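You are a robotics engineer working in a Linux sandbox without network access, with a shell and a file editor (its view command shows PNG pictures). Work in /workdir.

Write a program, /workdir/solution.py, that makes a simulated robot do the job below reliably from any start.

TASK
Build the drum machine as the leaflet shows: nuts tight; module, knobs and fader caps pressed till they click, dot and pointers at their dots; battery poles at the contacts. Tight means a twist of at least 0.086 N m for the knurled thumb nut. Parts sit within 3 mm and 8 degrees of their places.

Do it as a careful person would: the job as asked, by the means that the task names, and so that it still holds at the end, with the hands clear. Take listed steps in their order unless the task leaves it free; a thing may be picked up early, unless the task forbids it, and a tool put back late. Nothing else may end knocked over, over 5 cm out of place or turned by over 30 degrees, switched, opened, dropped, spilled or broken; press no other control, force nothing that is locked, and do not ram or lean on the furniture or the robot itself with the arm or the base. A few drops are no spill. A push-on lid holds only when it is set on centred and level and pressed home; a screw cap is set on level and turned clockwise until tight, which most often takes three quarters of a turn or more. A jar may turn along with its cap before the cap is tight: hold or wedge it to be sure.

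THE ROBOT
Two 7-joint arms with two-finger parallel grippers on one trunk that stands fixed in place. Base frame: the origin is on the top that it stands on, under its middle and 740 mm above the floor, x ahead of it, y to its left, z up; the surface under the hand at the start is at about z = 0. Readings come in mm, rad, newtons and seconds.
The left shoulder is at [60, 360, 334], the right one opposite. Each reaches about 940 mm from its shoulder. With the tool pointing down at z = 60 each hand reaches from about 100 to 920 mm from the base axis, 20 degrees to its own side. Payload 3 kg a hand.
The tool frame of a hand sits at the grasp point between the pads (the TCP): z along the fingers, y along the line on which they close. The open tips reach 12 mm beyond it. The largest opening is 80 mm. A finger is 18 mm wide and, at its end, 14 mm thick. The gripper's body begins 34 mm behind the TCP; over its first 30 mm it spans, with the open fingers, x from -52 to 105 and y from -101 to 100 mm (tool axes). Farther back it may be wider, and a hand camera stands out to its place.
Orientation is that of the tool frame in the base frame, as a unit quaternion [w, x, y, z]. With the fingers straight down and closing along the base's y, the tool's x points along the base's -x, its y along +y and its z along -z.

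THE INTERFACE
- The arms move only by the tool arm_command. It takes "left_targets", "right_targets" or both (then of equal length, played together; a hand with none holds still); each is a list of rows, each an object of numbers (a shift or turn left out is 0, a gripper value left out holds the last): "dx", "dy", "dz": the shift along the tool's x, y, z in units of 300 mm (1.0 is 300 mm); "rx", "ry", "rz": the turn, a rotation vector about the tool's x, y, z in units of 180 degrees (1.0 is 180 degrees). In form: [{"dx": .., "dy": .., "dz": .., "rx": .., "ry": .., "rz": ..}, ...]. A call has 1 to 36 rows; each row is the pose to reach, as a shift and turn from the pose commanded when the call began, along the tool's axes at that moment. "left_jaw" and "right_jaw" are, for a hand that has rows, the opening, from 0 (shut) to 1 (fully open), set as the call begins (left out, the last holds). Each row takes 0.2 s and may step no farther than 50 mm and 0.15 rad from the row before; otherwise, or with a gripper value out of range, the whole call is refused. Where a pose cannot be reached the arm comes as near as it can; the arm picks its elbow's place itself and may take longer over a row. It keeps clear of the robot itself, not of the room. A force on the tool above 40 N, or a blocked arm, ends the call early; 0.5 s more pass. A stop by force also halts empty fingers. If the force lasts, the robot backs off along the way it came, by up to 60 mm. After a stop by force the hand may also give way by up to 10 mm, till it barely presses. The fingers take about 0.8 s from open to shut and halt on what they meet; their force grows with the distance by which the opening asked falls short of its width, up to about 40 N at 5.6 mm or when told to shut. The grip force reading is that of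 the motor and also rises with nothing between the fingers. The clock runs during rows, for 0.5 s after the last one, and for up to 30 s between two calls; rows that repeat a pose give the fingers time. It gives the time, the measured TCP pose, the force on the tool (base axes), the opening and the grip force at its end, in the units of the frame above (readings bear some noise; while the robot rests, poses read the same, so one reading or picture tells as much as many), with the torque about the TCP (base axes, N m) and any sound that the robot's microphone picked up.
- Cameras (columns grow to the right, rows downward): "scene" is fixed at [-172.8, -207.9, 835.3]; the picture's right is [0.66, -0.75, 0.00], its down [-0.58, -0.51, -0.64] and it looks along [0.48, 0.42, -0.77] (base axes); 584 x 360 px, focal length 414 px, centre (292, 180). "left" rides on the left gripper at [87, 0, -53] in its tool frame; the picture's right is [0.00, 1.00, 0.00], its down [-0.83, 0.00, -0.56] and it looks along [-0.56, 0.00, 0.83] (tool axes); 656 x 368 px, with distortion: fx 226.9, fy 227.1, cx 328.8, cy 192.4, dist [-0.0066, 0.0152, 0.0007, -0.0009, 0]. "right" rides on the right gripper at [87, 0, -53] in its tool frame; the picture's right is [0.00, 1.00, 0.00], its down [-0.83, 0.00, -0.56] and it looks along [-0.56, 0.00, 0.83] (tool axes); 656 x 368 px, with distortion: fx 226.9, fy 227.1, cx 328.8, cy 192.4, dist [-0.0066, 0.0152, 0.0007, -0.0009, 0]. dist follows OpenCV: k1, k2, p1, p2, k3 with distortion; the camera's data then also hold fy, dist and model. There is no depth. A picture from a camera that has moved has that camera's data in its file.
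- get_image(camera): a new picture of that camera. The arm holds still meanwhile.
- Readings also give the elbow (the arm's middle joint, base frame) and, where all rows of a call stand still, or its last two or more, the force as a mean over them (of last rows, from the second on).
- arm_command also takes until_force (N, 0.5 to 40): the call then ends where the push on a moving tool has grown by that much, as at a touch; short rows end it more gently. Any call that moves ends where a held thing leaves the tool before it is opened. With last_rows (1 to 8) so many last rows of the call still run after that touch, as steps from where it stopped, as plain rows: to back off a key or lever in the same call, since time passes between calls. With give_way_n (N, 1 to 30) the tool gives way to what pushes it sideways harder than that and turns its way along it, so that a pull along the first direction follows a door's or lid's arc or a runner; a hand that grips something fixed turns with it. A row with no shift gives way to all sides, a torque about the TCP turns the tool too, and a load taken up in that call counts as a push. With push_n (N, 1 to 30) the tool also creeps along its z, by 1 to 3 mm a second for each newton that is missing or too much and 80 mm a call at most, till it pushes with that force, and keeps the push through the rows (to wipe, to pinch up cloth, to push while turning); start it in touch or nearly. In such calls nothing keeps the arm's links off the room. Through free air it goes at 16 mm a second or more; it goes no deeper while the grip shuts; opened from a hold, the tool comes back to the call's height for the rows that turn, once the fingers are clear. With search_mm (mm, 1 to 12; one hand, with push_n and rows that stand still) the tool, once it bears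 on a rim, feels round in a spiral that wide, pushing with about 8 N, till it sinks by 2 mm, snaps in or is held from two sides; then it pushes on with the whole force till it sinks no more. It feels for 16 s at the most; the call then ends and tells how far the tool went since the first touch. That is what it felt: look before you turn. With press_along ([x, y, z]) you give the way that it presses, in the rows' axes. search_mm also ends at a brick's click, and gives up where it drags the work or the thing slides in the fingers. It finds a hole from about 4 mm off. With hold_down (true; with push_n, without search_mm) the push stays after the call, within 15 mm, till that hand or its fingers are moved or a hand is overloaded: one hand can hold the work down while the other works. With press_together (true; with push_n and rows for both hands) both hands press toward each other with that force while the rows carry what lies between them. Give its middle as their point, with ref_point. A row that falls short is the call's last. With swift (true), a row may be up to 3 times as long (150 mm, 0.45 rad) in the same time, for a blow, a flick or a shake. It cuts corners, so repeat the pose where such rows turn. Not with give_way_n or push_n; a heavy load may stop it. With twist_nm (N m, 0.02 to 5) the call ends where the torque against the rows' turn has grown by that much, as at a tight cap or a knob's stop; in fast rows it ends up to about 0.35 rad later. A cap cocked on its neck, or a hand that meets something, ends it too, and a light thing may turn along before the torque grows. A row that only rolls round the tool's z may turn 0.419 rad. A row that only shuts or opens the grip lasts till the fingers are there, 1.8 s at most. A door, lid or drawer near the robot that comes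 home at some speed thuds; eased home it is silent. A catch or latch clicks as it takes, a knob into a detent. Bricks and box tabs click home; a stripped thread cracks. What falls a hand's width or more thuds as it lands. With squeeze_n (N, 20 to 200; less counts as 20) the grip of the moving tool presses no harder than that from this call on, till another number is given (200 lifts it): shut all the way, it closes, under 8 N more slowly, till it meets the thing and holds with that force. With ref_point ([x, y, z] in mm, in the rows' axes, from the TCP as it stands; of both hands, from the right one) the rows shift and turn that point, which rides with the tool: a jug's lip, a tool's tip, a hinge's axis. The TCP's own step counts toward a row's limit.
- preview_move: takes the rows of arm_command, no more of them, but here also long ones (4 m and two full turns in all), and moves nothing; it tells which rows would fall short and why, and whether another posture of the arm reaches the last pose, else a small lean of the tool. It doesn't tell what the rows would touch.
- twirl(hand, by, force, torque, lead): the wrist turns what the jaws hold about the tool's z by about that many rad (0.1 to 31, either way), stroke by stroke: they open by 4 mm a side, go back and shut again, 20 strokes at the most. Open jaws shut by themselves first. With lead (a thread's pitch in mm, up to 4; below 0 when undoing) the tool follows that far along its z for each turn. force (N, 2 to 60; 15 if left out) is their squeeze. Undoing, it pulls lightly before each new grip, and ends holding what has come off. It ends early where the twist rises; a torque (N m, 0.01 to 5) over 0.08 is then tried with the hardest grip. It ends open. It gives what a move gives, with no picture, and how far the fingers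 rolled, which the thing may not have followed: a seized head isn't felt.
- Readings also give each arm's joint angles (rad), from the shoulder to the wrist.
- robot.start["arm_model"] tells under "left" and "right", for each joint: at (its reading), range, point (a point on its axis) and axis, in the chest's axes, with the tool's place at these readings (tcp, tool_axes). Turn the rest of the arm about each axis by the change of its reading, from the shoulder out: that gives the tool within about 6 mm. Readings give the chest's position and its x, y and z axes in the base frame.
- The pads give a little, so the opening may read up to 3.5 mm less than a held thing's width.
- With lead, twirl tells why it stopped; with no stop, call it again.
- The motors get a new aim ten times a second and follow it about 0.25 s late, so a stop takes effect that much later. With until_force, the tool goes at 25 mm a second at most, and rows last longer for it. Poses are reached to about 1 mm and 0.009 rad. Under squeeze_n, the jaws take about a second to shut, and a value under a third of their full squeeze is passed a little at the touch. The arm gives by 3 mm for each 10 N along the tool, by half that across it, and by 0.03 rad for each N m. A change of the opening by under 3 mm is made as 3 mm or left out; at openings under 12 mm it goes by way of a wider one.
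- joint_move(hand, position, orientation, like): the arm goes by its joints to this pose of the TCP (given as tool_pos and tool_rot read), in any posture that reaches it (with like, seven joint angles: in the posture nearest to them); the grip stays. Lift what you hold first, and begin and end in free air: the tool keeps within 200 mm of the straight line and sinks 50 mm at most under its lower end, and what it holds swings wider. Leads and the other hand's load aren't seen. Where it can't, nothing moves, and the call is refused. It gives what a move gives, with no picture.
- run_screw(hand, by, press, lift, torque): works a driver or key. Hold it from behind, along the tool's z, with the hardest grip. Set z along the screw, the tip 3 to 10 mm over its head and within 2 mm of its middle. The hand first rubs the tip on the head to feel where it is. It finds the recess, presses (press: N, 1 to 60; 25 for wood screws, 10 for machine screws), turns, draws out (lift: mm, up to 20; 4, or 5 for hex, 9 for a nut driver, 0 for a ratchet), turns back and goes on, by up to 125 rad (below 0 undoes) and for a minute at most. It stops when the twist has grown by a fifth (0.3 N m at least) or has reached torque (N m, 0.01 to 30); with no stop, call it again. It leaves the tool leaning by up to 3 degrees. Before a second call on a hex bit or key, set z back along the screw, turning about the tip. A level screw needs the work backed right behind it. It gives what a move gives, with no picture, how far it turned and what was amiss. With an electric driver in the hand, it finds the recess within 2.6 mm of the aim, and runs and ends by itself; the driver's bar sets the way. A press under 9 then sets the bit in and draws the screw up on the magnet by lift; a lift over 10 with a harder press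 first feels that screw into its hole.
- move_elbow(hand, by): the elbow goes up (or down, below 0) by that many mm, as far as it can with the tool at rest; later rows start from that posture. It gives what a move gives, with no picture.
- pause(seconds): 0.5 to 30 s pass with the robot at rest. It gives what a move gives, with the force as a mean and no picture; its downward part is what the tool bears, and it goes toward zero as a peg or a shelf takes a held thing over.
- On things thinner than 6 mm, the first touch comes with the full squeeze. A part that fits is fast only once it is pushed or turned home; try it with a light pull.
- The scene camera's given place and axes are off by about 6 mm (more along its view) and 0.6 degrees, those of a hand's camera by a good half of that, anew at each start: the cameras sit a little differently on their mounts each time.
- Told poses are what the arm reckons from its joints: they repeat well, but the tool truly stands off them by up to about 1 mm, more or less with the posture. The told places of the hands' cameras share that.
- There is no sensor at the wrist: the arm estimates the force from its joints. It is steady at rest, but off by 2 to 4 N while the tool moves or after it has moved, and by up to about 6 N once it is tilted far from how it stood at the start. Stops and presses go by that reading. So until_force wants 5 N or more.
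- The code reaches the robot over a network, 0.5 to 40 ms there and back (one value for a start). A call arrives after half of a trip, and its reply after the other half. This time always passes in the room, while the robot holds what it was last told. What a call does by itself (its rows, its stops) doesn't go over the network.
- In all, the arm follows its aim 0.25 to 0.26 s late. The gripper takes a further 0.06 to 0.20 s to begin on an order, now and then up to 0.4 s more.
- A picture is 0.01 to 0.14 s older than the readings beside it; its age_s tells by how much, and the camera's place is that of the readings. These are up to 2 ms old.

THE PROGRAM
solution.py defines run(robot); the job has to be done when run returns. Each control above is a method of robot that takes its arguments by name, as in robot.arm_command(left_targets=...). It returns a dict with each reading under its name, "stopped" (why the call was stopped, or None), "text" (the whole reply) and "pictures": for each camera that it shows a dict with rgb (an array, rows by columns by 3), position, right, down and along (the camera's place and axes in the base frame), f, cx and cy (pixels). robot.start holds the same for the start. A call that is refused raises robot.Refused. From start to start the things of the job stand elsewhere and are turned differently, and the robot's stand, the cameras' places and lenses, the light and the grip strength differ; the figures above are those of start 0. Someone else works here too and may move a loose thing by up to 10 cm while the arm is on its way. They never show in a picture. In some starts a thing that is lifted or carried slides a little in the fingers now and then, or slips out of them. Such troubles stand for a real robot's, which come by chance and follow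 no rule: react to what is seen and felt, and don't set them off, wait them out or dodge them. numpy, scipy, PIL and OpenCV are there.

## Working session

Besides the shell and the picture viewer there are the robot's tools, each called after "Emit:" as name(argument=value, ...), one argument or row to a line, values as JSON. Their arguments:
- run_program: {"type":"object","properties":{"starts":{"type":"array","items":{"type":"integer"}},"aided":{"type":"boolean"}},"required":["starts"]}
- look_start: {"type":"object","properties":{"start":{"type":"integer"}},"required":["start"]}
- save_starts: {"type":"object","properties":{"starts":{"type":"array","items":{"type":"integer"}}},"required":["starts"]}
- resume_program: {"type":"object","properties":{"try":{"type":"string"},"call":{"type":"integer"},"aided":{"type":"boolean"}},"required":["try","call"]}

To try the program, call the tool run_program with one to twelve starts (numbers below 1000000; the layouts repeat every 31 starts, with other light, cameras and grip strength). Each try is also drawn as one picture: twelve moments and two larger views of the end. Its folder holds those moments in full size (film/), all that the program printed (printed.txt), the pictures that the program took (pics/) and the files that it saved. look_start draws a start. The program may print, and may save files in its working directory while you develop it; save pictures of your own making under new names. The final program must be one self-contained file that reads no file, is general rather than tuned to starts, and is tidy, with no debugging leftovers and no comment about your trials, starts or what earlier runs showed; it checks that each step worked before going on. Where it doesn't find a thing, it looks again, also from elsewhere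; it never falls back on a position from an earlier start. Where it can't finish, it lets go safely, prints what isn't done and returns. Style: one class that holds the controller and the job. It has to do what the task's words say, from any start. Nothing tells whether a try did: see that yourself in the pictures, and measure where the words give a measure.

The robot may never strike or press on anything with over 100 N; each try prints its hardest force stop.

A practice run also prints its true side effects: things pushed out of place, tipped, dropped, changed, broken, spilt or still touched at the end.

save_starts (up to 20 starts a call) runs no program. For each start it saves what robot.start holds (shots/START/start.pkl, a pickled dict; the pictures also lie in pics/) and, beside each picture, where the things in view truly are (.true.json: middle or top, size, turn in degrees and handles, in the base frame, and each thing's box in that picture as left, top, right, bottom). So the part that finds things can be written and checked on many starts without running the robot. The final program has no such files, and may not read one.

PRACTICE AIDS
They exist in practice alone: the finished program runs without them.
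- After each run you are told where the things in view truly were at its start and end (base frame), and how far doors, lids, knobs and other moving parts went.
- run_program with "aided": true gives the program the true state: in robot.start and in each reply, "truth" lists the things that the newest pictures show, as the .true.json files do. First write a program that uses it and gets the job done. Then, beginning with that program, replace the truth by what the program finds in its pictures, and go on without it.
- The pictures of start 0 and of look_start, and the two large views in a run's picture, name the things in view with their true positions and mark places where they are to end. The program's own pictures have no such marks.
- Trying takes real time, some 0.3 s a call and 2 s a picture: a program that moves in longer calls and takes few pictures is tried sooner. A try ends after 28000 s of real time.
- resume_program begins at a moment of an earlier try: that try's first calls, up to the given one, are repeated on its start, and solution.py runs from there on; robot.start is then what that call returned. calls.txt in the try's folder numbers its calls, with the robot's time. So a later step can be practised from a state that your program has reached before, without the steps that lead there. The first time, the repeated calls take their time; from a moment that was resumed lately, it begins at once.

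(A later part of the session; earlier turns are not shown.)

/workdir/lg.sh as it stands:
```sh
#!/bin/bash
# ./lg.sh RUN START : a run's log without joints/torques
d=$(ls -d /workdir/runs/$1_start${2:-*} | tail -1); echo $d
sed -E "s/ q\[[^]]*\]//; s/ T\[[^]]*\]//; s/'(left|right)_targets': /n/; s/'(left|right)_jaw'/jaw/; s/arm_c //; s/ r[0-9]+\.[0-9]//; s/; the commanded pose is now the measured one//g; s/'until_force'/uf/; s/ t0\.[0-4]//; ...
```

```bash
cd /workdir; ls runs/036_start14; tail -3 runs/036_start14/printed.txt; tail -3 runs/036_start14/log.txt | cut -c1-200; cat > dg.sh <<'EOF'
#!/bin/bash
# ./dg.sh RUN START : digest of a run
./lg.sh $1 $2 | awk 'f||/^STEP/{f=1;print}' | grep -v '^ #\|^ fit\|RELAY\|ALIGNED\|HOLD\|HELD\|MOVED\|HOVER\|TRUTH drum m\|^SEARCH' | sed -E 's/@.*//; s/cpu [0-9.]+$//; s/ astray//; s/real [0-9]+ call/c/' | cut -c1-${W:-130}
EOF
chmod +x dg.sh; ./dg.sh 036 14 | head -120
```

```text
calls.txt
film
film.png
log.txt
pics
pics.pkl
printed.txt
solution.py
world.pkl

  #1122 arm_c l {'left_targets': 3} -> [362.6  80.3  97. ] y112.2 t0.1 F[-0.9, 1.0, -0.5] T[-0.13, -0.28, 0.02] w37.6 g0.1 q[-0.38  0.12 -0.34  2.69  0.12  0.34  3.5 ] t1847 r1.1  stops so far: 2, the
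real time 1998 cpu 328 calls 1122
STEP 0 module purple t83 c 49
DROP module 73 -24
TROUBLE attempt dropped on purpose 
SLIP module from [482.34 283.18] at [292.7 33.7 94.7]
EXAMINED True module [268.42 73.01 37.7 ] up [0. 0.71 0.71] True 
 TRUTH sound module [266.0, 73.0, 36.0] 96.0 44 [24.0, 48.0]
 TRUTH sound module [266.0, 73.0, 36.0] 96.0 44 [24.0, 48.0]
STEP 0 module purple t139 c 79
EXAMINED True module [268.39 73.05 37.57] up [0. -0.69 -0.73] True 
 TRUTH sound module [266.0, 73.0, 36.0] 96.0 44 [24.0, 48.0]
 STRAYPICK left [268.39 73.05 46.57] y5.7 0 0 51.7 9.1
EXAMINED True module [440.47 276.11 10.3 ] up [0. 0. 1.] False 
 TRUTH sound module [440.0, 271.0, 8.0] -179.0 44 [-4.0, 20.0]
EXAMINED True module [441.02 277.47 10.3 ] up [0. 0. 1.] False 
 TRUTH sound module [440.0, 271.0, 8.0] -179.0 44 [-4.0, 20.0]
EXAMINED True module [441.77 276.1 10.3 ] up [0. 0. 1.] False 
 TRUTH sound module [440.0, 271.0, 8.0] -179.0 44 [-4.0, 20.0]
EXAMINED True module [441.09 277.54 10.3 ] up [0. 0. 1.] False 
 TRUTH sound module [440.0, 271.0, 8.0] -179.0 44 [-4.0, 20.0]
EXAMINED True module [441.86 276.29 10.3 ] up [0. 0. 1.] False 
 TRUTH sound module [440.0, 271.0, 8.0] -179.0 44 [-4.0, 20.0]
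EXAMINED True module [441.05 277.51 10.3 ] up [0. 0. 1.] False 
 TRUTH sound module [440.0, 271.0, 8.0] -179.0 44 [-4.0, 20.0]
EXAMINED True module [441.88 276.22 10.3 ] up [0. 0. 1.] False 
 TRUTH sound module [440.0, 271.0, 8.0] -179.0 44 [-4.0, 20.0]
TROUBLE attempt the module is not where it is seen 
STEP 0 module purple t321 c 188
EXAMINED True module [441.09 277.21 10.3 ] up [0. 0. 1.] False 
 TRUTH sound module [440.0, 271.0, 8.0] -179.0 44 [-4.0, 20.0]
EXAMINED True module [441.98 276.2 10.3 ] up [0. 0. 1.] False 
 TRUTH sound module [440.0, 271.0, 8.0] -179.0 44 [-4.0, 20.0]
EXAMINED True module [441.15 277.7 10.3 ] up [0. 0. 1.] False 
 TRUTH sound module [440.0, 271.0, 8.0] -179.0 44 [-4.0, 20.0]
EXAMINED True module [441.83 276.15 10.3 ] up [0. 0. 1.] False 
 TRUTH sound module [440.0, 271.0, 8.0] -179.0 44 [-4.0, 20.0]
EXAMINED True module [441.18 277.21 10.3 ] up [0. 0. 1.] False 
 TRUTH sound module [440.0, 271.0, 8.0] -179.0 44 [-4.0, 20.0]
EXAMINED True module [442.06 276.42 10.3 ] up [0. 0. 1.] False 
 TRUTH sound module [440.0, 271.0, 8.0] -179.0 44 [-4.0, 20.0]
EXAMINED True module [440.88 277.65 10.3 ] up [0. 0. 1.] False 
 TRUTH sound module [440.0, 271.0, 8.0] -179.0 44 [-4.0, 20.0]
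EXAMINED True module [441.88 276.12 10.3 ] up [0. 0. 1.] False 
 TRUTH sound module [440.0, 271.0, 8.0] -179.0 44 [-4.0, 20.0]
TROUBLE attempt the module is not where it is seen 
STEP 0 module purple t478 c 284
EXAMINED True module [441.01 277.61 10.3 ] up [0. 0. 1.] False 
 TRUTH sound module [440.0, 271.0, 8.0] -179.0 44 [-4.0, 20.0]
EXAMINED True module [441.88 276.18 10.3 ] up [0. 0. 1.] False 
 TRUTH sound module [440.0, 271.0, 8.0] -179.0 44 [-4.0, 20.0]
EXAMINED True module [441.19 277.32 10.3 ] up [0. 0. 1.] False 
 TRUTH sound module [440.0, 271.0, 8.0] -179.0 44 [-4.0, 20.0]
EXAMINED True module [441.86 276.47 10.3 ] up [0. 0. 1.] False 
 TRUTH sound module [440.0, 271.0, 8.0] -179.0 44 [-4.0, 20.0]
EXAMINED True module [440.97 277.55 10.3 ] up [0. 0. 1.] False 
 TRUTH sound module [440.0, 271.0, 8.0] -179.0 44 [-4.0, 20.0]
EXAMINED True module [441.87 276.32 10.3 ] up [0. 0. 1.] False 
 TRUTH sound module [440.0, 271.0, 8.0] -179.0 44 [-4.0, 20.0]
EXAMINED True module [441.02 277.55 10.3 ] up [0. 0. 1.] False 
 TRUTH sound module [440.0, 271.0, 8.0] -179.0 44 [-4.0, 20.0]
EXAMINED True module [441.66 276.14 10.3 ] up [0. 0. 1.] False 
 TRUTH sound module [440.0, 271.0, 8.0] -179.0 44 [-4.0, 20.0]
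TROUBLE attempt the module is not where it is seen 
STEP 0 module purple t635 c 380
EXAMINED True module [441.14 277.26 10.3 ] up [0. 0. 1.] False 
 TRUTH sound module [440.0, 271.0, 8.0] -179.0 44 [-4.0, 20.0]
EXAMINED True module [441.96 276.41 10.3 ] up [0. 0. 1.] False 
 TRUTH sound module [440.0, 271.0, 8.0] -179.0 44 [-4.0, 20.0]
EXAMINED True module [441.23 277.24 10.3 ] up [0. 0. 1.] False 
 TRUTH sound module [440.0, 271.0, 8.0] -179.0 44 [-4.0, 20.0]
EXAMINED True module [442.09 276.2 10.3 ] up [0. 0. 1.] False 
 TRUTH sound module [440.0, 271.0, 8.0] -179.0 44 [-4.0, 20.0]
EXAMINED True module [441.12 277.23 10.3 ] up [0. 0. 1.] False 
 TRUTH sound module [440.0, 271.0, 8.0] -179.0 44 [-4.0, 20.0]
EXAMINED True module [441.88 276.44 10.3 ] up [0. 0. 1.] False 
 TRUTH sound module [440.0, 271.0, 8.0] -179.0 44 [-4.0, 20.0]
EXAMINED True module [440.97 277.49 10.3 ] up [0. 0. 1.] False 
 TRUTH sound module [440.0, 271.0, 8.0] -179.0 44 [-4.0, 20.0]
EXAMINED True module [441.96 276.3 10.3 ] up [0. 0. 1.] False 
 TRUTH sound module [440.0, 271.0, 8.0] -179.0 44 [-4.0, 20.0]
TROUBLE attempt the module is not where it is seen 
STEP 0 module purple t790 c 476
EXAMINED True module [441.21 277.52 10.3 ] up [0. 0. 1.] False 
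 TRUTH sound module [440.0, 271.0, 8.0] -179.0 44 [-4.0, 20.0]
EXAMINED True module [441.85 276.05 10.3 ] up [0. 0. 1.] False 
 TRUTH sound module [440.0, 271.0, 8.0] -179.0 44 [-4.0, 20.0]
EXAMINED True module [440.91 277.42 10.3 ] up [0. 0. 1.] False 
 TRUTH sound module [440.0, 271.0, 8.0] -179.0 44 [-4.0, 20.0]
EXAMINED True module [441.79 276.36 10.3 ] up [0. 0. 1.] False 
 TRUTH sound module [440.0, 271.0, 8.0] -179.0 44 [-4.0, 20.0]
EXAMINED True module [441.1 277.61 10.3 ] up [0. 0. 1.] False 
 TRUTH sound module [440.0, 271.0, 8.0] -179.0 44 [-4.0, 20.0]
EXAMINED True module [441.7 276.16 10.3 ] up [0. 0. 1.] False 
 TRUTH sound module [440.0, 271.0, 8.0] -179.0 44 [-4.0, 20.0]
EXAMINED True module [441.14 277.7 10.3 ] up [0. 0. 1.] False 
 TRUTH sound module [440.0, 271.0, 8.0] -179.0 44 [-4.0, 20.0]
EXAMINED True module [442.01 276.31 10.3 ] up [0. 0. 1.] False 
 TRUTH sound module [440.0, 271.0, 8.0] -179.0 44 [-4.0, 20.0]
TROUBLE attempt the module is not where it is seen 
STEP 0 module purple t942 c 572
EXAMINED True module [440.99 277.48 10.3 ] up [0. 0. 1.] False 
 TRUTH sound module [440.0, 271.0, 8.0] -179.0 44 [-4.0, 20.0]
EXAMINED True module [441.63 276.2 10.3 ] up [0. 0. 1.] False 
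 TRUTH sound module [440.0, 271.0, 8.0] -179.0 44 [-4.0, 20.0]
EXAMINED True module [440.92 277.64 10.3 ] up [0. 0. 1.] False 
 TRUTH sound module [440.0, 271.0, 8.0] -179.0 44 [-4.0, 20.0]
EXAMINED True module [441.76 276.33 10.3 ] up [0. 0. 1.] False 
 TRUTH sound module [440.0, 271.0, 8.0] -179.0 44 [-4.0, 20.0]
EXAMINED True module [441.1 277.37 10.3 ] up [0. 0. 1.] False 
 TRUTH sound module [440.0, 271.0, 8.0] -179.0 44 [-4.0, 20.0]
EXAMINED True module [441.94 276.24 10.3 ] up [0. 0. 1.] False 
 TRUTH sound module [440.0, 271.0, 8.0] -179.0 44 [-4.0, 20.0]
EXAMINED True module [440.95 277.55 10.3 ] up [0. 0. 1.] False 
 TRUTH sound module [440.0, 271.0, 8.0] -179.0 44 [-4.0, 20.0]
EXAMINED True module [442.03 276.2 10.3 ] up [0. 0. 1.] False 
 TRUTH sound module [440.0, 271.0, 8.0] -179.0 44 [-4.0, 20.0]
TROUBLE attempt the module is not where it is seen 
STEP 0 module purple t1092 c 668
EXAMINED True module [440.82 277.74 10.3 ] up [0. 0. 1.] False 
 TRUTH sound module [440.0, 271.0, 8.0] -179.0 44 [-4.0, 20.0]
EXAMINED True module [441.92 276.23 10.3 ] up [0. 0. 1.] False 
```

```bash
cd /workdir; ls; ls src dev tmp | head -150
```

```text
__pycache__
build.sh
dev
dg.sh
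lg.sh
pics
runs
shots
sm.sh
solution.py
src
start0
tmp
dev:
base.py
e1.py
e10.py
e11.py
e12.py
e13.py
e14.py
e15.py
e16.py
e17.py
e18.py
e19.py
e2.py
e20.py
e3.py
e4.py
e5.py
e6.py
e7.py
e8.py
e9.py
full.py
which.py
xlib.py

src:
00_head.py
10_geom.py
20_kin.py
25_room.py
30_motion.py
35_travel.py
40_vision.py
45_case.py
48_find.py
50_survey.py
55_plan.py
60_watch.py
65_handle.py
68_stray.py
70_job.py
99_run.py

tmp:
a.png
all.sh
b.png
battery.png
core.py
cr.py
d5.pkl
e1.py
e2.py
e3.py
e4.py
ed.py
fv.py
gap.py
geo.py
kin.py
lib0.py
m2.py
m3.py
m4.py
map0.pkl
map1.pkl
map10.pkl
map11.pkl
map12.pkl
map13.pkl
map14.pkl
map15.pkl
map2.pkl
map3.pkl
map4.pkl
map5.pkl
map6.pkl
map7.pkl
map8.pkl
map9.pkl
module.png
mont.py
o1.txt
o2.txt
off.py
pfit.py
slide.py
src_032
sv.py
t1.py
t10.py
t11.py
t12.py
t13.py
t14.py
t15.py
t16.py
t17.py
t18.py
t19.py
t2.py
t20.py
t21.py
t22.py
t23.py
t24.py
t25.py
t26.py
t27.py
t3.py
t30.py
t31.py
t32.py
t33.py
t34.py
t35.py
t36.py
t37.py
t4.py
t40.py
t41.py
t42.py
t43.py
t44.py
t45.py
t46.py
t47.py
t48.py
t49.py
t5.py
t50.py
t51.py
t52.py
t6.py
t7.py
t8.py
t9.py
truth.py
why.py
```

```bash
cd /workdir; cat src/00_head.py src/10_geom.py src/20_kin.py src/25_room.py
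```

```text
"""Builds the drum machine kit with two arms, from their cameras and force readings alone.

Lengths are in mm, joint angles in rad and yaws in degrees. A pose is a 4x4 matrix in the base
frame. The case's frame lies on the table under its middle, with x along the row of knobs and y
toward them; a part's frame lies under its middle and is parallel to the case's once it is fitted.
"""
from contextlib import suppress
from itertools import product
from types import SimpleNamespace

import cv2
import numpy as np
from scipy import ndimage
from scipy.optimize import least_squares
from scipy.sparse.csgraph import shortest_path
from scipy.spatial.transform import Rotation

HANDS = ("left", "right")
POINTING_DOWN = np.diag([-1.0, 1.0, -1.0, 1.0])
ON_TABLE = np.eye(6)[[0, 1, 5]]     # the twists that a standing thing can make
TIP = 12.0          # finger tips beyond the tool's origin
FINGER = 14.0       # thickness of a finger at its end
FULL_OPENING = 80.0
CAMERA = np.array([87.0, 0.0, -53.0])
GAMMA = 2.2         # of the pictures
SURVEY_HEIGHT = 440.0
SURVEY_SPOTS = {"left": [(230, 650), (440, 640), (650, 520), (650, 190), (400, 270), (170, 160)],
                "right": [(170, -140), (390, -60), (650, -120), (650, -430), (440, -400), (270, -520)]}

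ROOM_GAP = 2.5      # least room to other things where a hand works
WAY_GAP = 15.0      # and on its way there
ROBOT_GAP = 20.0    # least room to the robot's own body
SWING_GAP = 55.0    # and what a move by the joints needs
GRIP_ROOM = 6.0     # between each open finger and the part that it is to take
CARRY_HEIGHT = 75.0     # of a carried part's foot: over all of the kit
LOW_CARRY_HEIGHT = 62.0     # close to its own shoulder, a hand cannot lift higher
SURE = 0.45         # the share of a model's edges that a picture has to show
UPRIGHT = 0.72      # and that of a small part's top, if it stands the right way up
FLIP = 8.0          # the cost of a posture with the wrist turned over; an easy one costs about 1
ATTEMPTS = 14       # at each step of the job

# The arm stretched upright, from the shoulder: elbow, wrist from the elbow, tool from the wrist.
UPPER_ARM = np.array([82.5, 0.0, 316.0])
FOREARM = np.array([-82.5, 0.0, 384.0])
WRIST = np.array([-88.0, 0.0, 207.0])

# Spheres that cover an arm and its hand, as (link, x, y, z, radius). Link 2 is placed from the
# shoulder, 3 from the elbow, 4 and 5 from the wrist and 6 is the tool's frame.
ARM_SPHERES = np.array(
    [(0, 0, y, 0, 58) for y in (-62, 62)] + [(2, 0, 0, z, 60) for z in (110, 210)]
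    + [(2, 82, y, 316, 58) for y in (-50, 50)] + [(3, -82, 0, z, 58) for z in (80, 150)]
    + [(4, 0, 55, -120, 42), (4, 0, 62, -10, 52), (5, 0, 0, 0, 52)]
    + [(6, 0, 0, -240, 48), (6, 0, 0, -185, 48), (6, 0, 0, -130, 53)] + [(6, 0, y, -66, 32) for y in (-72, -36, 0, 36, 72)]
    + [(6, 0, y, z, 16) for y in (-87, 87) for z in (-48, -85)]
    + [(6, -32, 0, -65, 22), (6, 55, 0, -70, 20), (6, 92, 0, -66, 21)], float)
# Those of a shut finger, as (x, y, z, radius) in the tool's frame.
FINGER_SPHERES = np.array([(-4, 7, 5, 7.5), (4, 7, 5, 7.5), (0, 9, -7, 10), (0, 14, -22, 14)], float)
# The camera's post between the arms.
POST_SPHERES = np.array([(0, 0, 0, 53), (0, 0, 40, 46)]
                        + [(x, y, 91, 16) for x in range(-123, 58, 18) for y in (-14, 14)]
                        + [(-0.255 * z, 0, 100 + z, 22) for z in range(0, 900, 30)], float)

# The map of the room: its corner, cell size and extent, and the heights at which it is carved.
MAP_CORNER = np.array([-100.0, -1000.0])
MAP_CELL = 5.0
MAP_SHAPE = (200, 420)
MAP_LEVELS = np.r_[0:130:10, 140:300:20].astype(float)
LEAFLET_LEAN = 27.0

# The kit, in the case's frame.
SWITCHES = [(x, y) for y in (-18.0, -64.0) for x in (-43.0, 0.0, 43.0)]
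STUDS = [(-92.0, 75.0), (92.0, -75.0), (92.0, 75.0), (-92.0, -75.0)]
SHAFTS = [(x, 68.0) for x in (-54.0, -18.0, 18.0, 54.0)]
STEMS = [(-87.0, -13.0), (87.0, 12.0)]
SOCKET = (46.0, 29.0)
HOLDER = (-31.5, 29.0)
HANDLE = (0.0, 29.0)

# The job in the leaflet's order: each part's kind and colour, and where its foot is to be.
STEPS = [SimpleNamespace(kind=kind, colour=colour, seat=(*place, height)) for kind, colours, places, height in [
    ("module", ["purple"], [SOCKET], 17.2),
    ("battery", ["orange"], [HOLDER], 18.0),
    ("pad", ["blue", "yellow", "red", "red", "blue", "yellow"], SWITCHES, 28.0),
    ("plate", ["cream"], [(0.0, 0.0)], 36.0),
    ("nut", ["yellow"] * 4, STUDS, 39.0),
    ("knob", ["black", "teal", "black", "teal"], SHAFTS, 40.0),
    ("cap", ["orange"] * 2, STEMS, 40.0)] for colour, place in zip(colours, places)]

# How the parts are handled. tips: height of the finger tips over the foot. grips: yaws of the tool
# on the part. turn: degrees by which the part may sit turned. entry, rest: height of the foot where
# the part meets its seat, and where it is let go or pressed. push: newtons that make it click.
# free: by how much the jaws open to let go of it.
HANDLING = {kind: SimpleNamespace(tips=tips, grips=grips, turn=turn, entry=entry, rest=rest, push=push, free=free)
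            for kind, tips, grips, turn, entry, rest, push, free in [
                ("module", 7.5, (0, 180), 360, 24.0, 18.2, 24, 5.0),
                ("battery", 10.0, (0, 180), 360, 28.0, 18.0, 0, 3.8),
                ("pad", 11.0, (0, 90, 180, 270), 90, 36.0, 32.5, 0, 5.0),
                ("plate", 5.5, (0, 180), 360, 52.0, 36.0, 0, 8.0),
                ("nut", 3.0, range(0, 360, 30), 30, 47.0, 43.5, 0, 9.0),
                ("knob", 5.0, (35, 50, 130, 145, 215, 230, 310, 325), 360, 52.0, 41.3, 24, 6.0),
                ("cap", 3.0, (0, 90, 180, 270), 180, 49.0, 40.9, 14, 8.0)]}
FREE_RUN = 2400.0       # degrees that a nut may run down its stud before it bears
NUT_TORQUE = 0.13       # N m, half as much again as a tight nut needs
PITCH = 0.8

# The tool's leans at which a fallen part is taken and set down again, and what each pair costs.
TIPPINGS = [(-28, 48, 0), (48, -28, 0), (-15, 48, 2), (0, 48, 5), (0, 0, 9)]

# Solids as (length, width, foot, top, x, y, radius of the edges); a width of 0 makes a cylinder.
# Of the case, only the cheeks are fitted to pictures; "works" is all of it, for the fingers.
SOLIDS = {
    "pad": [(30.0, 30.0, 0.0, 17.6, 0, 0, 1.5), (34.0, 34.0, 0.0, 2.5, 0, 0, 0.3)],
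    "nut": [(17.4, 0, 0.0, 12.0, 0, 0, 1.0)],
    "knob": [(18.3, 0, 0.0, 16.8, 0, 0, 1.0)],
    "cap": [(20.0, 13.0, 0.0, 14.0, 0, 0, 1.0)],
    "module": [(39.7, 17.6, 5.5, 15.1, 0, 0, 0.7)],
    "battery": [(45.6, 25.6, 0.0, 17.1, 2.6, 0, 2.0)],
    "plate": [(207.7, 179.9, 0.0, 3.1, 0, 0, 0.0), (55.8, 17.8, 3.1, 17.7, *HANDLE, 0.0)],
    "case": [(11.6, 185.5, 0.0, 38.7, x, 0, 1.5) for x in (-111.2, 111.2)],
    "works": [(length, width, 0.0, top, x, y, 0.0) for length, width, top, places in [
        (234, 186, 13, [(0, 0)]), (12, 186, 39, [(-111, 0), (111, 0)]), (234, 6, 36, [(0, -90), (0, 90)]),
        (131, 88, 28, [(0, -43.5)]), (16, 16, 31, SWITCHES), (56, 33, 25, [HOLDER]), (38, 18, 22, [SOCKET]),
        (10, 72, 33, [(-87, 0), (87, 0)]), (3, 6, 49, STEMS), (15, 0, 31, SHAFTS), (6, 0, 52, SHAFTS),
        (7, 0, 47, STUDS)] for x, y in places],
}
# Colours beside the table's own, as (least hue, greatest hue, least saturation); see _tint.
COLOURS = {"red": (-12, 14, 0.7), "orange": (-55, 10, 0.3), "yellow": (-88, -51, 0.27), "blue": (95, 135, 0.35),
           "teal": (140, 181, 0.22), "purple": (45, 80, 0.33), "cream": (5, 55, 0.1)}
SHADOW_CAST = np.array([0.33, -0.94])   # the way in which the table's red and blue shift in shadows
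# The small parts: how many there are of each, and by how many degrees each can turn and look the same.
STOCK = {("module", "purple"): 1, ("battery", "orange"): 1, ("pad", "red"): 2, ("pad", "blue"): 2,
         ("pad", "yellow"): 2, ("nut", "yellow"): 4, ("knob", "black"): 2, ("knob", "teal"): 2, ("cap", "orange"): 2}
SYMMETRY = {"pad": 90, "cap": 180, "module": 180, "battery": 180, "nut": 0, "knob": 0}
# The marks on the parts' tops, as (length, width, x, y, z), with the colour channel that shows
# each best and whether it is brighter (1) or darker (-1) there than the part.
MARKS = {kind: SimpleNamespace(shape=shape, channel=channel, sign=sign) for kind, shape, channel, sign in [
    ("module", (8.2, 0, -13.0, 0.0, 15.1), 1, 1),
    ("battery", (9.0, 23.0, -14.9, 0.0, 17.1), 0, -1),
    ("nut", (5.0, 0, 0.0, 0.0, 12.0), 0, -1),
    ("knob", (2.8, 10.0, 0.0, 5.0, 17.2), 0, 1),
    ("cap", (18.4, 2.0, 0.0, 0.0, 14.1), 2, 1)]}
BATTERY_LENGTH = 48.4   # with its poles
# The case with all that it may come to hold.
BULK = {"case": [(234.0, 186.0, 0.0, 39.0, 0, 0, 0.0), (202.0, 168.0, 39.0, 54.0, 0, 0, 0.0),
                 (127.0, 19.0, 54.0, 57.0, 0, 68.0, 0.0)]}


class DrumMachineBuilder:
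    """The controller of the two arms and the assembly job."""

    class Trouble(Exception):
        """A step did not work out."""

    def __init__(self, robot):
        self.robot = robot
        self.state = robot.start
        self.arms = {hand: self._read_arm(hand) for hand in HANDS}
        self.aim = {hand: self._tool(hand) for hand in HANDS}
        self.mount = {camera: np.zeros(6) for camera in (*HANDS, "scene")}
        self.held = dict.fromkeys(HANDS)
        self.lost = None
        self.barred = []
        self.gauged = None
        self.parked = set()
        self.clicked = False
        self.placed = None
        self.shaken = False
        self.run = 0.0
        self.misgivings = 0
        self.table_tint = {}
        self.case = None
        self.loose = []
        self.done = []
        self.wall = 700.0
        self.solid = np.ones((len(MAP_LEVELS), *MAP_SHAPE), bool)
        self.distances = np.zeros(self.solid.shape, np.float32)

    # ------------------------------------------------------------------ geometry

    @staticmethod
    def _pose(x=0.0, y=0.0, z=0.0, yaw=0.0, pitch=0.0):
        pose = np.eye(4)
        pose[:3, :3] = Rotation.from_euler("ZY", [yaw, pitch], degrees=True).as_matrix()
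        pose[:3, 3] = x, y, z
        return pose

    @classmethod
    def _down(cls, x, y, z, yaw=0.0, pitch=0.0):
        """A tool pose with the fingers down; at yaw 0 the camera is on the side of -x."""
        return cls._pose(x, y, z, yaw, pitch) @ POINTING_DOWN

    @staticmethod
    def _shifted(pose, x=0.0, y=0.0, z=0.0):
        pose = pose.copy()
        pose[:3, 3] += x, y, z
        return pose

    @staticmethod
    def _twisted(pose, twist):
        """The pose shifted by twist[:3] and turned about its origin by twist[3:] (degrees)."""
        pose = pose.copy()
        pose[:3, :3] = cv2.Rodrigues(np.radians(twist[3:6]))[0] @ pose[:3, :3]
        pose[:3, 3] += twist[:3]
        return pose

    @staticmethod
    def _between(start, end):
        """The twist, in base axes, that takes one pose to another."""
        turn = Rotation.from_matrix(end[:3, :3] @ start[:3, :3].T).as_rotvec(degrees=True)
        return np.r_[end[:3, 3] - start[:3, 3], turn]

    @staticmethod
    def _apply(pose, points):
        return np.asarray(points, float) @ pose[:3, :3].T + pose[:3, 3]

    @staticmethod
    def _yaw(pose):
        return np.degrees(np.arctan2(-pose[0, 1], pose[1, 1]))

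    @staticmethod
    def _ring(length, width, x=0.0, y=0.0, z=0.0):
        """Corners of a level rectangle, or of a circle if the width is 0, anticlockwise."""
        if width:
            flat = np.array([[1, -1], [1, 1], [-1, 1], [-1, -1]]) * [length / 2, width / 2]
        else:
            angles = np.linspace(0, 2 * np.pi, 24, endpoint=False)
            flat = np.c_[np.cos(angles), np.sin(angles)] * length / 2
        return np.c_[flat + [x, y], np.full(len(flat), z)]

    @classmethod
    def _corners(cls, *solids):
        return np.vstack([cls._ring(length, width, x, y, z)
                          for length, width, foot, top, x, y, _ in solids for z in (foot, top)])

    @staticmethod
    def _along(ring, spacing, margin=0.0):
        """Points on a closed polygon with their directions, as rows of six numbers."""
        rows = []
        for start, end in zip(ring, np.roll(ring, -1, axis=0)):
            length = np.linalg.norm(end - start)
            count = max(1, int((length - 2 * margin) / spacing))
            steps = margin + (np.arange(count) + 0.5) * (length - 2 * margin) / count
            way = (end - start) / length
            rows.append(np.c_[start + steps[:, None] * way, np.tile(way, (count, 1))])
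        return np.vstack(rows)

    # ------------------------------------------------------------------ kinematics

    def _read_arm(self, hand):
        """Shoulder, joint ranges and the signs that mirror this arm into a common convention."""
        model = self.robot.start["arm_model"][hand]
        mirror = np.sign(model["axis"][0][2])
        signs = np.array([mirror, 1, mirror, 1, mirror, 1, mirror])
        shoulder = np.array(model["point"][1]) + [0, 0, self.robot.start["chest position"][2]]
        return SimpleNamespace(shoulder=shoulder, signs=signs, side=np.sign(shoulder[1]),
                               limits=np.sort(np.array(model["range"]) * signs[:, None]))

    def _joints(self, hand):
        return np.array(self.state[hand + "_joint angles"]) * self.arms[hand].signs

    def _tool(self, hand):
        w, x, y, z = self.state[hand + "_tool_rot"]
        pose = np.eye(4)
        pose[:3, :3] = Rotation.from_quat([x, y, z, w]).as_matrix()
        pose[:3, 3] = self.state[hand + "_tool_pos"]
        return pose

    @staticmethod
    def _turns(axis, angles):
        """Rotation matrices about y or z, one for each angle."""
        cos, sin = np.cos(angles), np.sin(angles)
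        zero, one = np.zeros_like(cos), np.ones_like(cos)
        rows = ([cos, -sin, zero, sin, cos, zero, zero, zero, one] if axis == "z"
                else [cos, zero, sin, zero, one, zero, -sin, zero, cos])
        return np.stack(rows, -1).reshape(-1, 3, 3)

    def _chain(self, hand, joints):
        """Link rotations, elbow, wrist and tool poses for rows of joint angles."""
        joints = np.atleast_2d(joints)
        links, turn = [], np.eye(3)
        for axis, angles in zip("zyzyzyz", joints.T):
            turn = turn @ self._turns(axis, angles)
            links.append(turn)
        elbow = self.arms[hand].shoulder + links[2] @ UPPER_ARM
        wrist = elbow + links[3] @ FOREARM
        tool = np.tile(np.eye(4), (len(joints), 1, 1))
        tool[:, :3, :3], tool[:, :3, 3] = links[6], wrist + links[5] @ WRIST
        return SimpleNamespace(links=links, elbow=elbow, wrist=wrist, tool=tool)

    def _solve(self, hand, pose):
        """All postures that reach a pose, in closed form for a sweep of the last joint."""
        arm = self.arms[hand]
        q7 = np.tile(np.arange(*arm.limits[6], 0.02), 2)
        branch = np.repeat([1, -1], len(q7) // 2)
        link6 = pose[:3, :3] @ self._turns("z", -q7)
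        back = arm.shoulder - pose[:3, 3] + link6 @ WRIST
        upper, fore = np.linalg.norm(UPPER_ARM), np.linalg.norm(FOREARM)
        straight = np.arctan2(*UPPER_ARM[::2]) - np.arctan2(*FOREARM[::2])
        with np.errstate(invalid="ignore"):
            q4 = straight + np.arccos(((back ** 2).sum(1) - upper ** 2 - fore ** 2) / (2 * upper * fore))
            seen4 = -(self._turns("y", -q4) @ UPPER_ARM + FOREARM)
            seen6 = np.einsum("nji,nj->ni", link6, back)
            q6 = (branch * np.arccos(seen4[:, 2] / np.hypot(seen6[:, 0], seen6[:, 2]))
                  - np.arctan2(seen6[:, 0], seen6[:, 2]))
        seen5 = np.einsum("nij,nj->ni", self._turns("y", q6), seen6)
        q5 = np.arctan2(0.0, seen4[:, 0]) - np.arctan2(seen5[:, 1], seen5[:, 0])
        link3 = link6 @ self._turns("y", -q6) @ self._turns("z", -q5) @ self._turns("y", -q4)
        found = []
        for lean in (1, -1):
            q1 = np.arctan2(lean * link3[:, 1, 2], lean * link3[:, 0, 2])
            q2 = lean * np.arccos(np.clip(link3[:, 2, 2], -1, 1))
            q3 = np.arctan2(lean * link3[:, 2, 1], -lean * link3[:, 2, 0])
            found.append(np.c_[q1, q2, q3, q4, q5, q6, q7])
        found = np.vstack(found)
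        found[:, :6] = (found[:, :6] + np.pi) % (2 * np.pi) - np.pi
        return found[((found >= arm.limits[:, 0]) & (found <= arm.limits[:, 1])).all(1)]

    def _strain(self, hand, joints):
        """How awkward postures are: twisted, with the elbow low, or near a joint's end."""
        limits = self.arms[hand].limits
        slack = np.minimum(joints - limits[:, 0], limits[:, 1] - joints)
        slack[:, 3] = np.minimum(2 * slack[:, 3], joints[:, 3] - 0.45)
        sideways = np.abs(self._chain(hand, joints).links[3][:, 2, 1])
        return (0.3 * np.abs(joints[:, 2]) + 0.5 * np.abs(joints[:, 4]) + 4 * sideways ** 2
                + 40 * (np.maximum(0.25 - slack, 0) ** 2).sum(1))

    # ------------------------------------------------------------------ room to move in

    def _spheres(self, hand, joints, opening=FULL_OPENING, load=None):
        """Middles and radii of the spheres that cover an arm, its fingers and points of a load."""
        chain = self._chain(hand, joints)
        fingers = FINGER_SPHERES + [0, opening / 2, 0, 0]
        extra = [fingers, fingers * [1, -1, 1, 1]] + ([] if load is None else [np.c_[load, np.ones(len(load))]])
        model = np.vstack([ARM_SPHERES, np.insert(np.vstack(extra), 0, 6, axis=1)])
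        link = model[:, 0].astype(int)
        shoulder = np.broadcast_to(self.arms[hand].shoulder, chain.elbow.shape)
        origins = np.stack([shoulder] * 3 + [chain.elbow, chain.wrist, chain.wrist, chain.tool[:, :3, 3]], 1)
        turns = np.stack(chain.links, 1)
        return origins[:, link] + np.einsum("nsij,sj->nsi", turns[:, link], model[:, 1:4]), model[:, 4]

    def _base_spheres(self, hand):
        x, y, _ = self.arms[hand].shoulder
        return np.array([(x - 75, y, 40, 85), (x, y, 20, 78), (x, y, 60, 81), (x, y, 100, 81), (x, y, 140, 81),
                         (x, y, 180, 80), (x, y, 240, 64), (x, y, 300, 62)], float)

    @staticmethod
    def _gap(middles, radii, others):
        """For each row of spheres, the least distance to some other spheres."""
        squares = ((middles ** 2).sum(2)[..., None] - 2 * middles @ others[:, :3].T + (others[:, :3] ** 2).sum(1))
        return (np.sqrt(np.maximum(squares, 0)) - radii[:, None] - others[:, 3]).min((1, 2))

    def _robot_gap(self, hand, middles, radii, other_joints=None):
        """How far an arm stays from the other one and from its own base."""
        other = self._other(hand)
        theirs, sizes = self._spheres(other, self._joints(other) if other_joints is None else other_joints)
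        rest = np.vstack([np.c_[theirs[0], sizes], self._base_spheres(other)])
        own = np.vstack([self._base_spheres(hand)] + [np.c_[middles[:1, :2].mean(1), [[62.0]]]])
        upper = np.linalg.norm(middles[:, 8:, None] - middles[:, None, :3], axis=3) - radii[8:, None] - radii[:3]
        return np.minimum.reduce([self._gap(middles, radii, rest), self._gap(middles[:, 8:], radii[8:], own),
                                  upper.min((1, 2))])

    def _room_gap(self, middles, radii, ignore=()):
        """How far spheres stay from the wall, the post, what the map holds and the things of the kit."""
        gap = np.minimum((self.wall - middles[..., 0] - radii).min(1), self._gap(middles, radii, POST_SPHERES))
        middles, radii = middles[:, 4:], radii[4:]
        cells = np.round((middles[..., :2] - MAP_CORNER) / MAP_CELL).astype(int)
        cells = np.clip(cells, 0, np.array(MAP_SHAPE) - 1)
        above = np.maximum(middles[..., 2] - MAP_LEVELS[:, None, None] - 10, 0)
        mapped = np.hypot(self.distances[:, cells[..., 0], cells[..., 1]], above).min(0)
        gap = np.minimum(gap, (mapped - radii).min(1))
        low = middles[..., 2].min(0) - radii < 110
        if low.any():
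            for thing in self._things():
                if not any(thing is other for other in ignore):
                    gap = np.minimum(gap, (self._distance(thing, middles[:, low]) - radii[low]).min(1))
        return gap

    def _distance(self, thing, points):
        """Distances of points from a thing, below zero inside it."""
        local = (points - thing.pose[:3, 3]) @ thing.pose[:3, :3]
        least = np.inf
        for length, width, foot, top, x, y, _ in BULK.get(thing.kind, SOLIDS[thing.kind]):
            out = np.abs(local - [x, y, (foot + top) / 2]) - [length / 2, width / 2, (top - foot) / 2]
            if not width:
                out[..., :2] = np.stack([np.linalg.norm(local[..., :2], axis=-1) - length / 2, -np.abs(out[..., 1])], -1)
            least = np.minimum(least, np.linalg.norm(np.maximum(out, 0), axis=-1) + np.minimum(out.max(-1), 0))
        return least

    def _things(self):
        return self.loose + ([self.case] if self.case else [])

    @staticmethod
    def _other(hand):
        return HANDS[hand == "left"]
```

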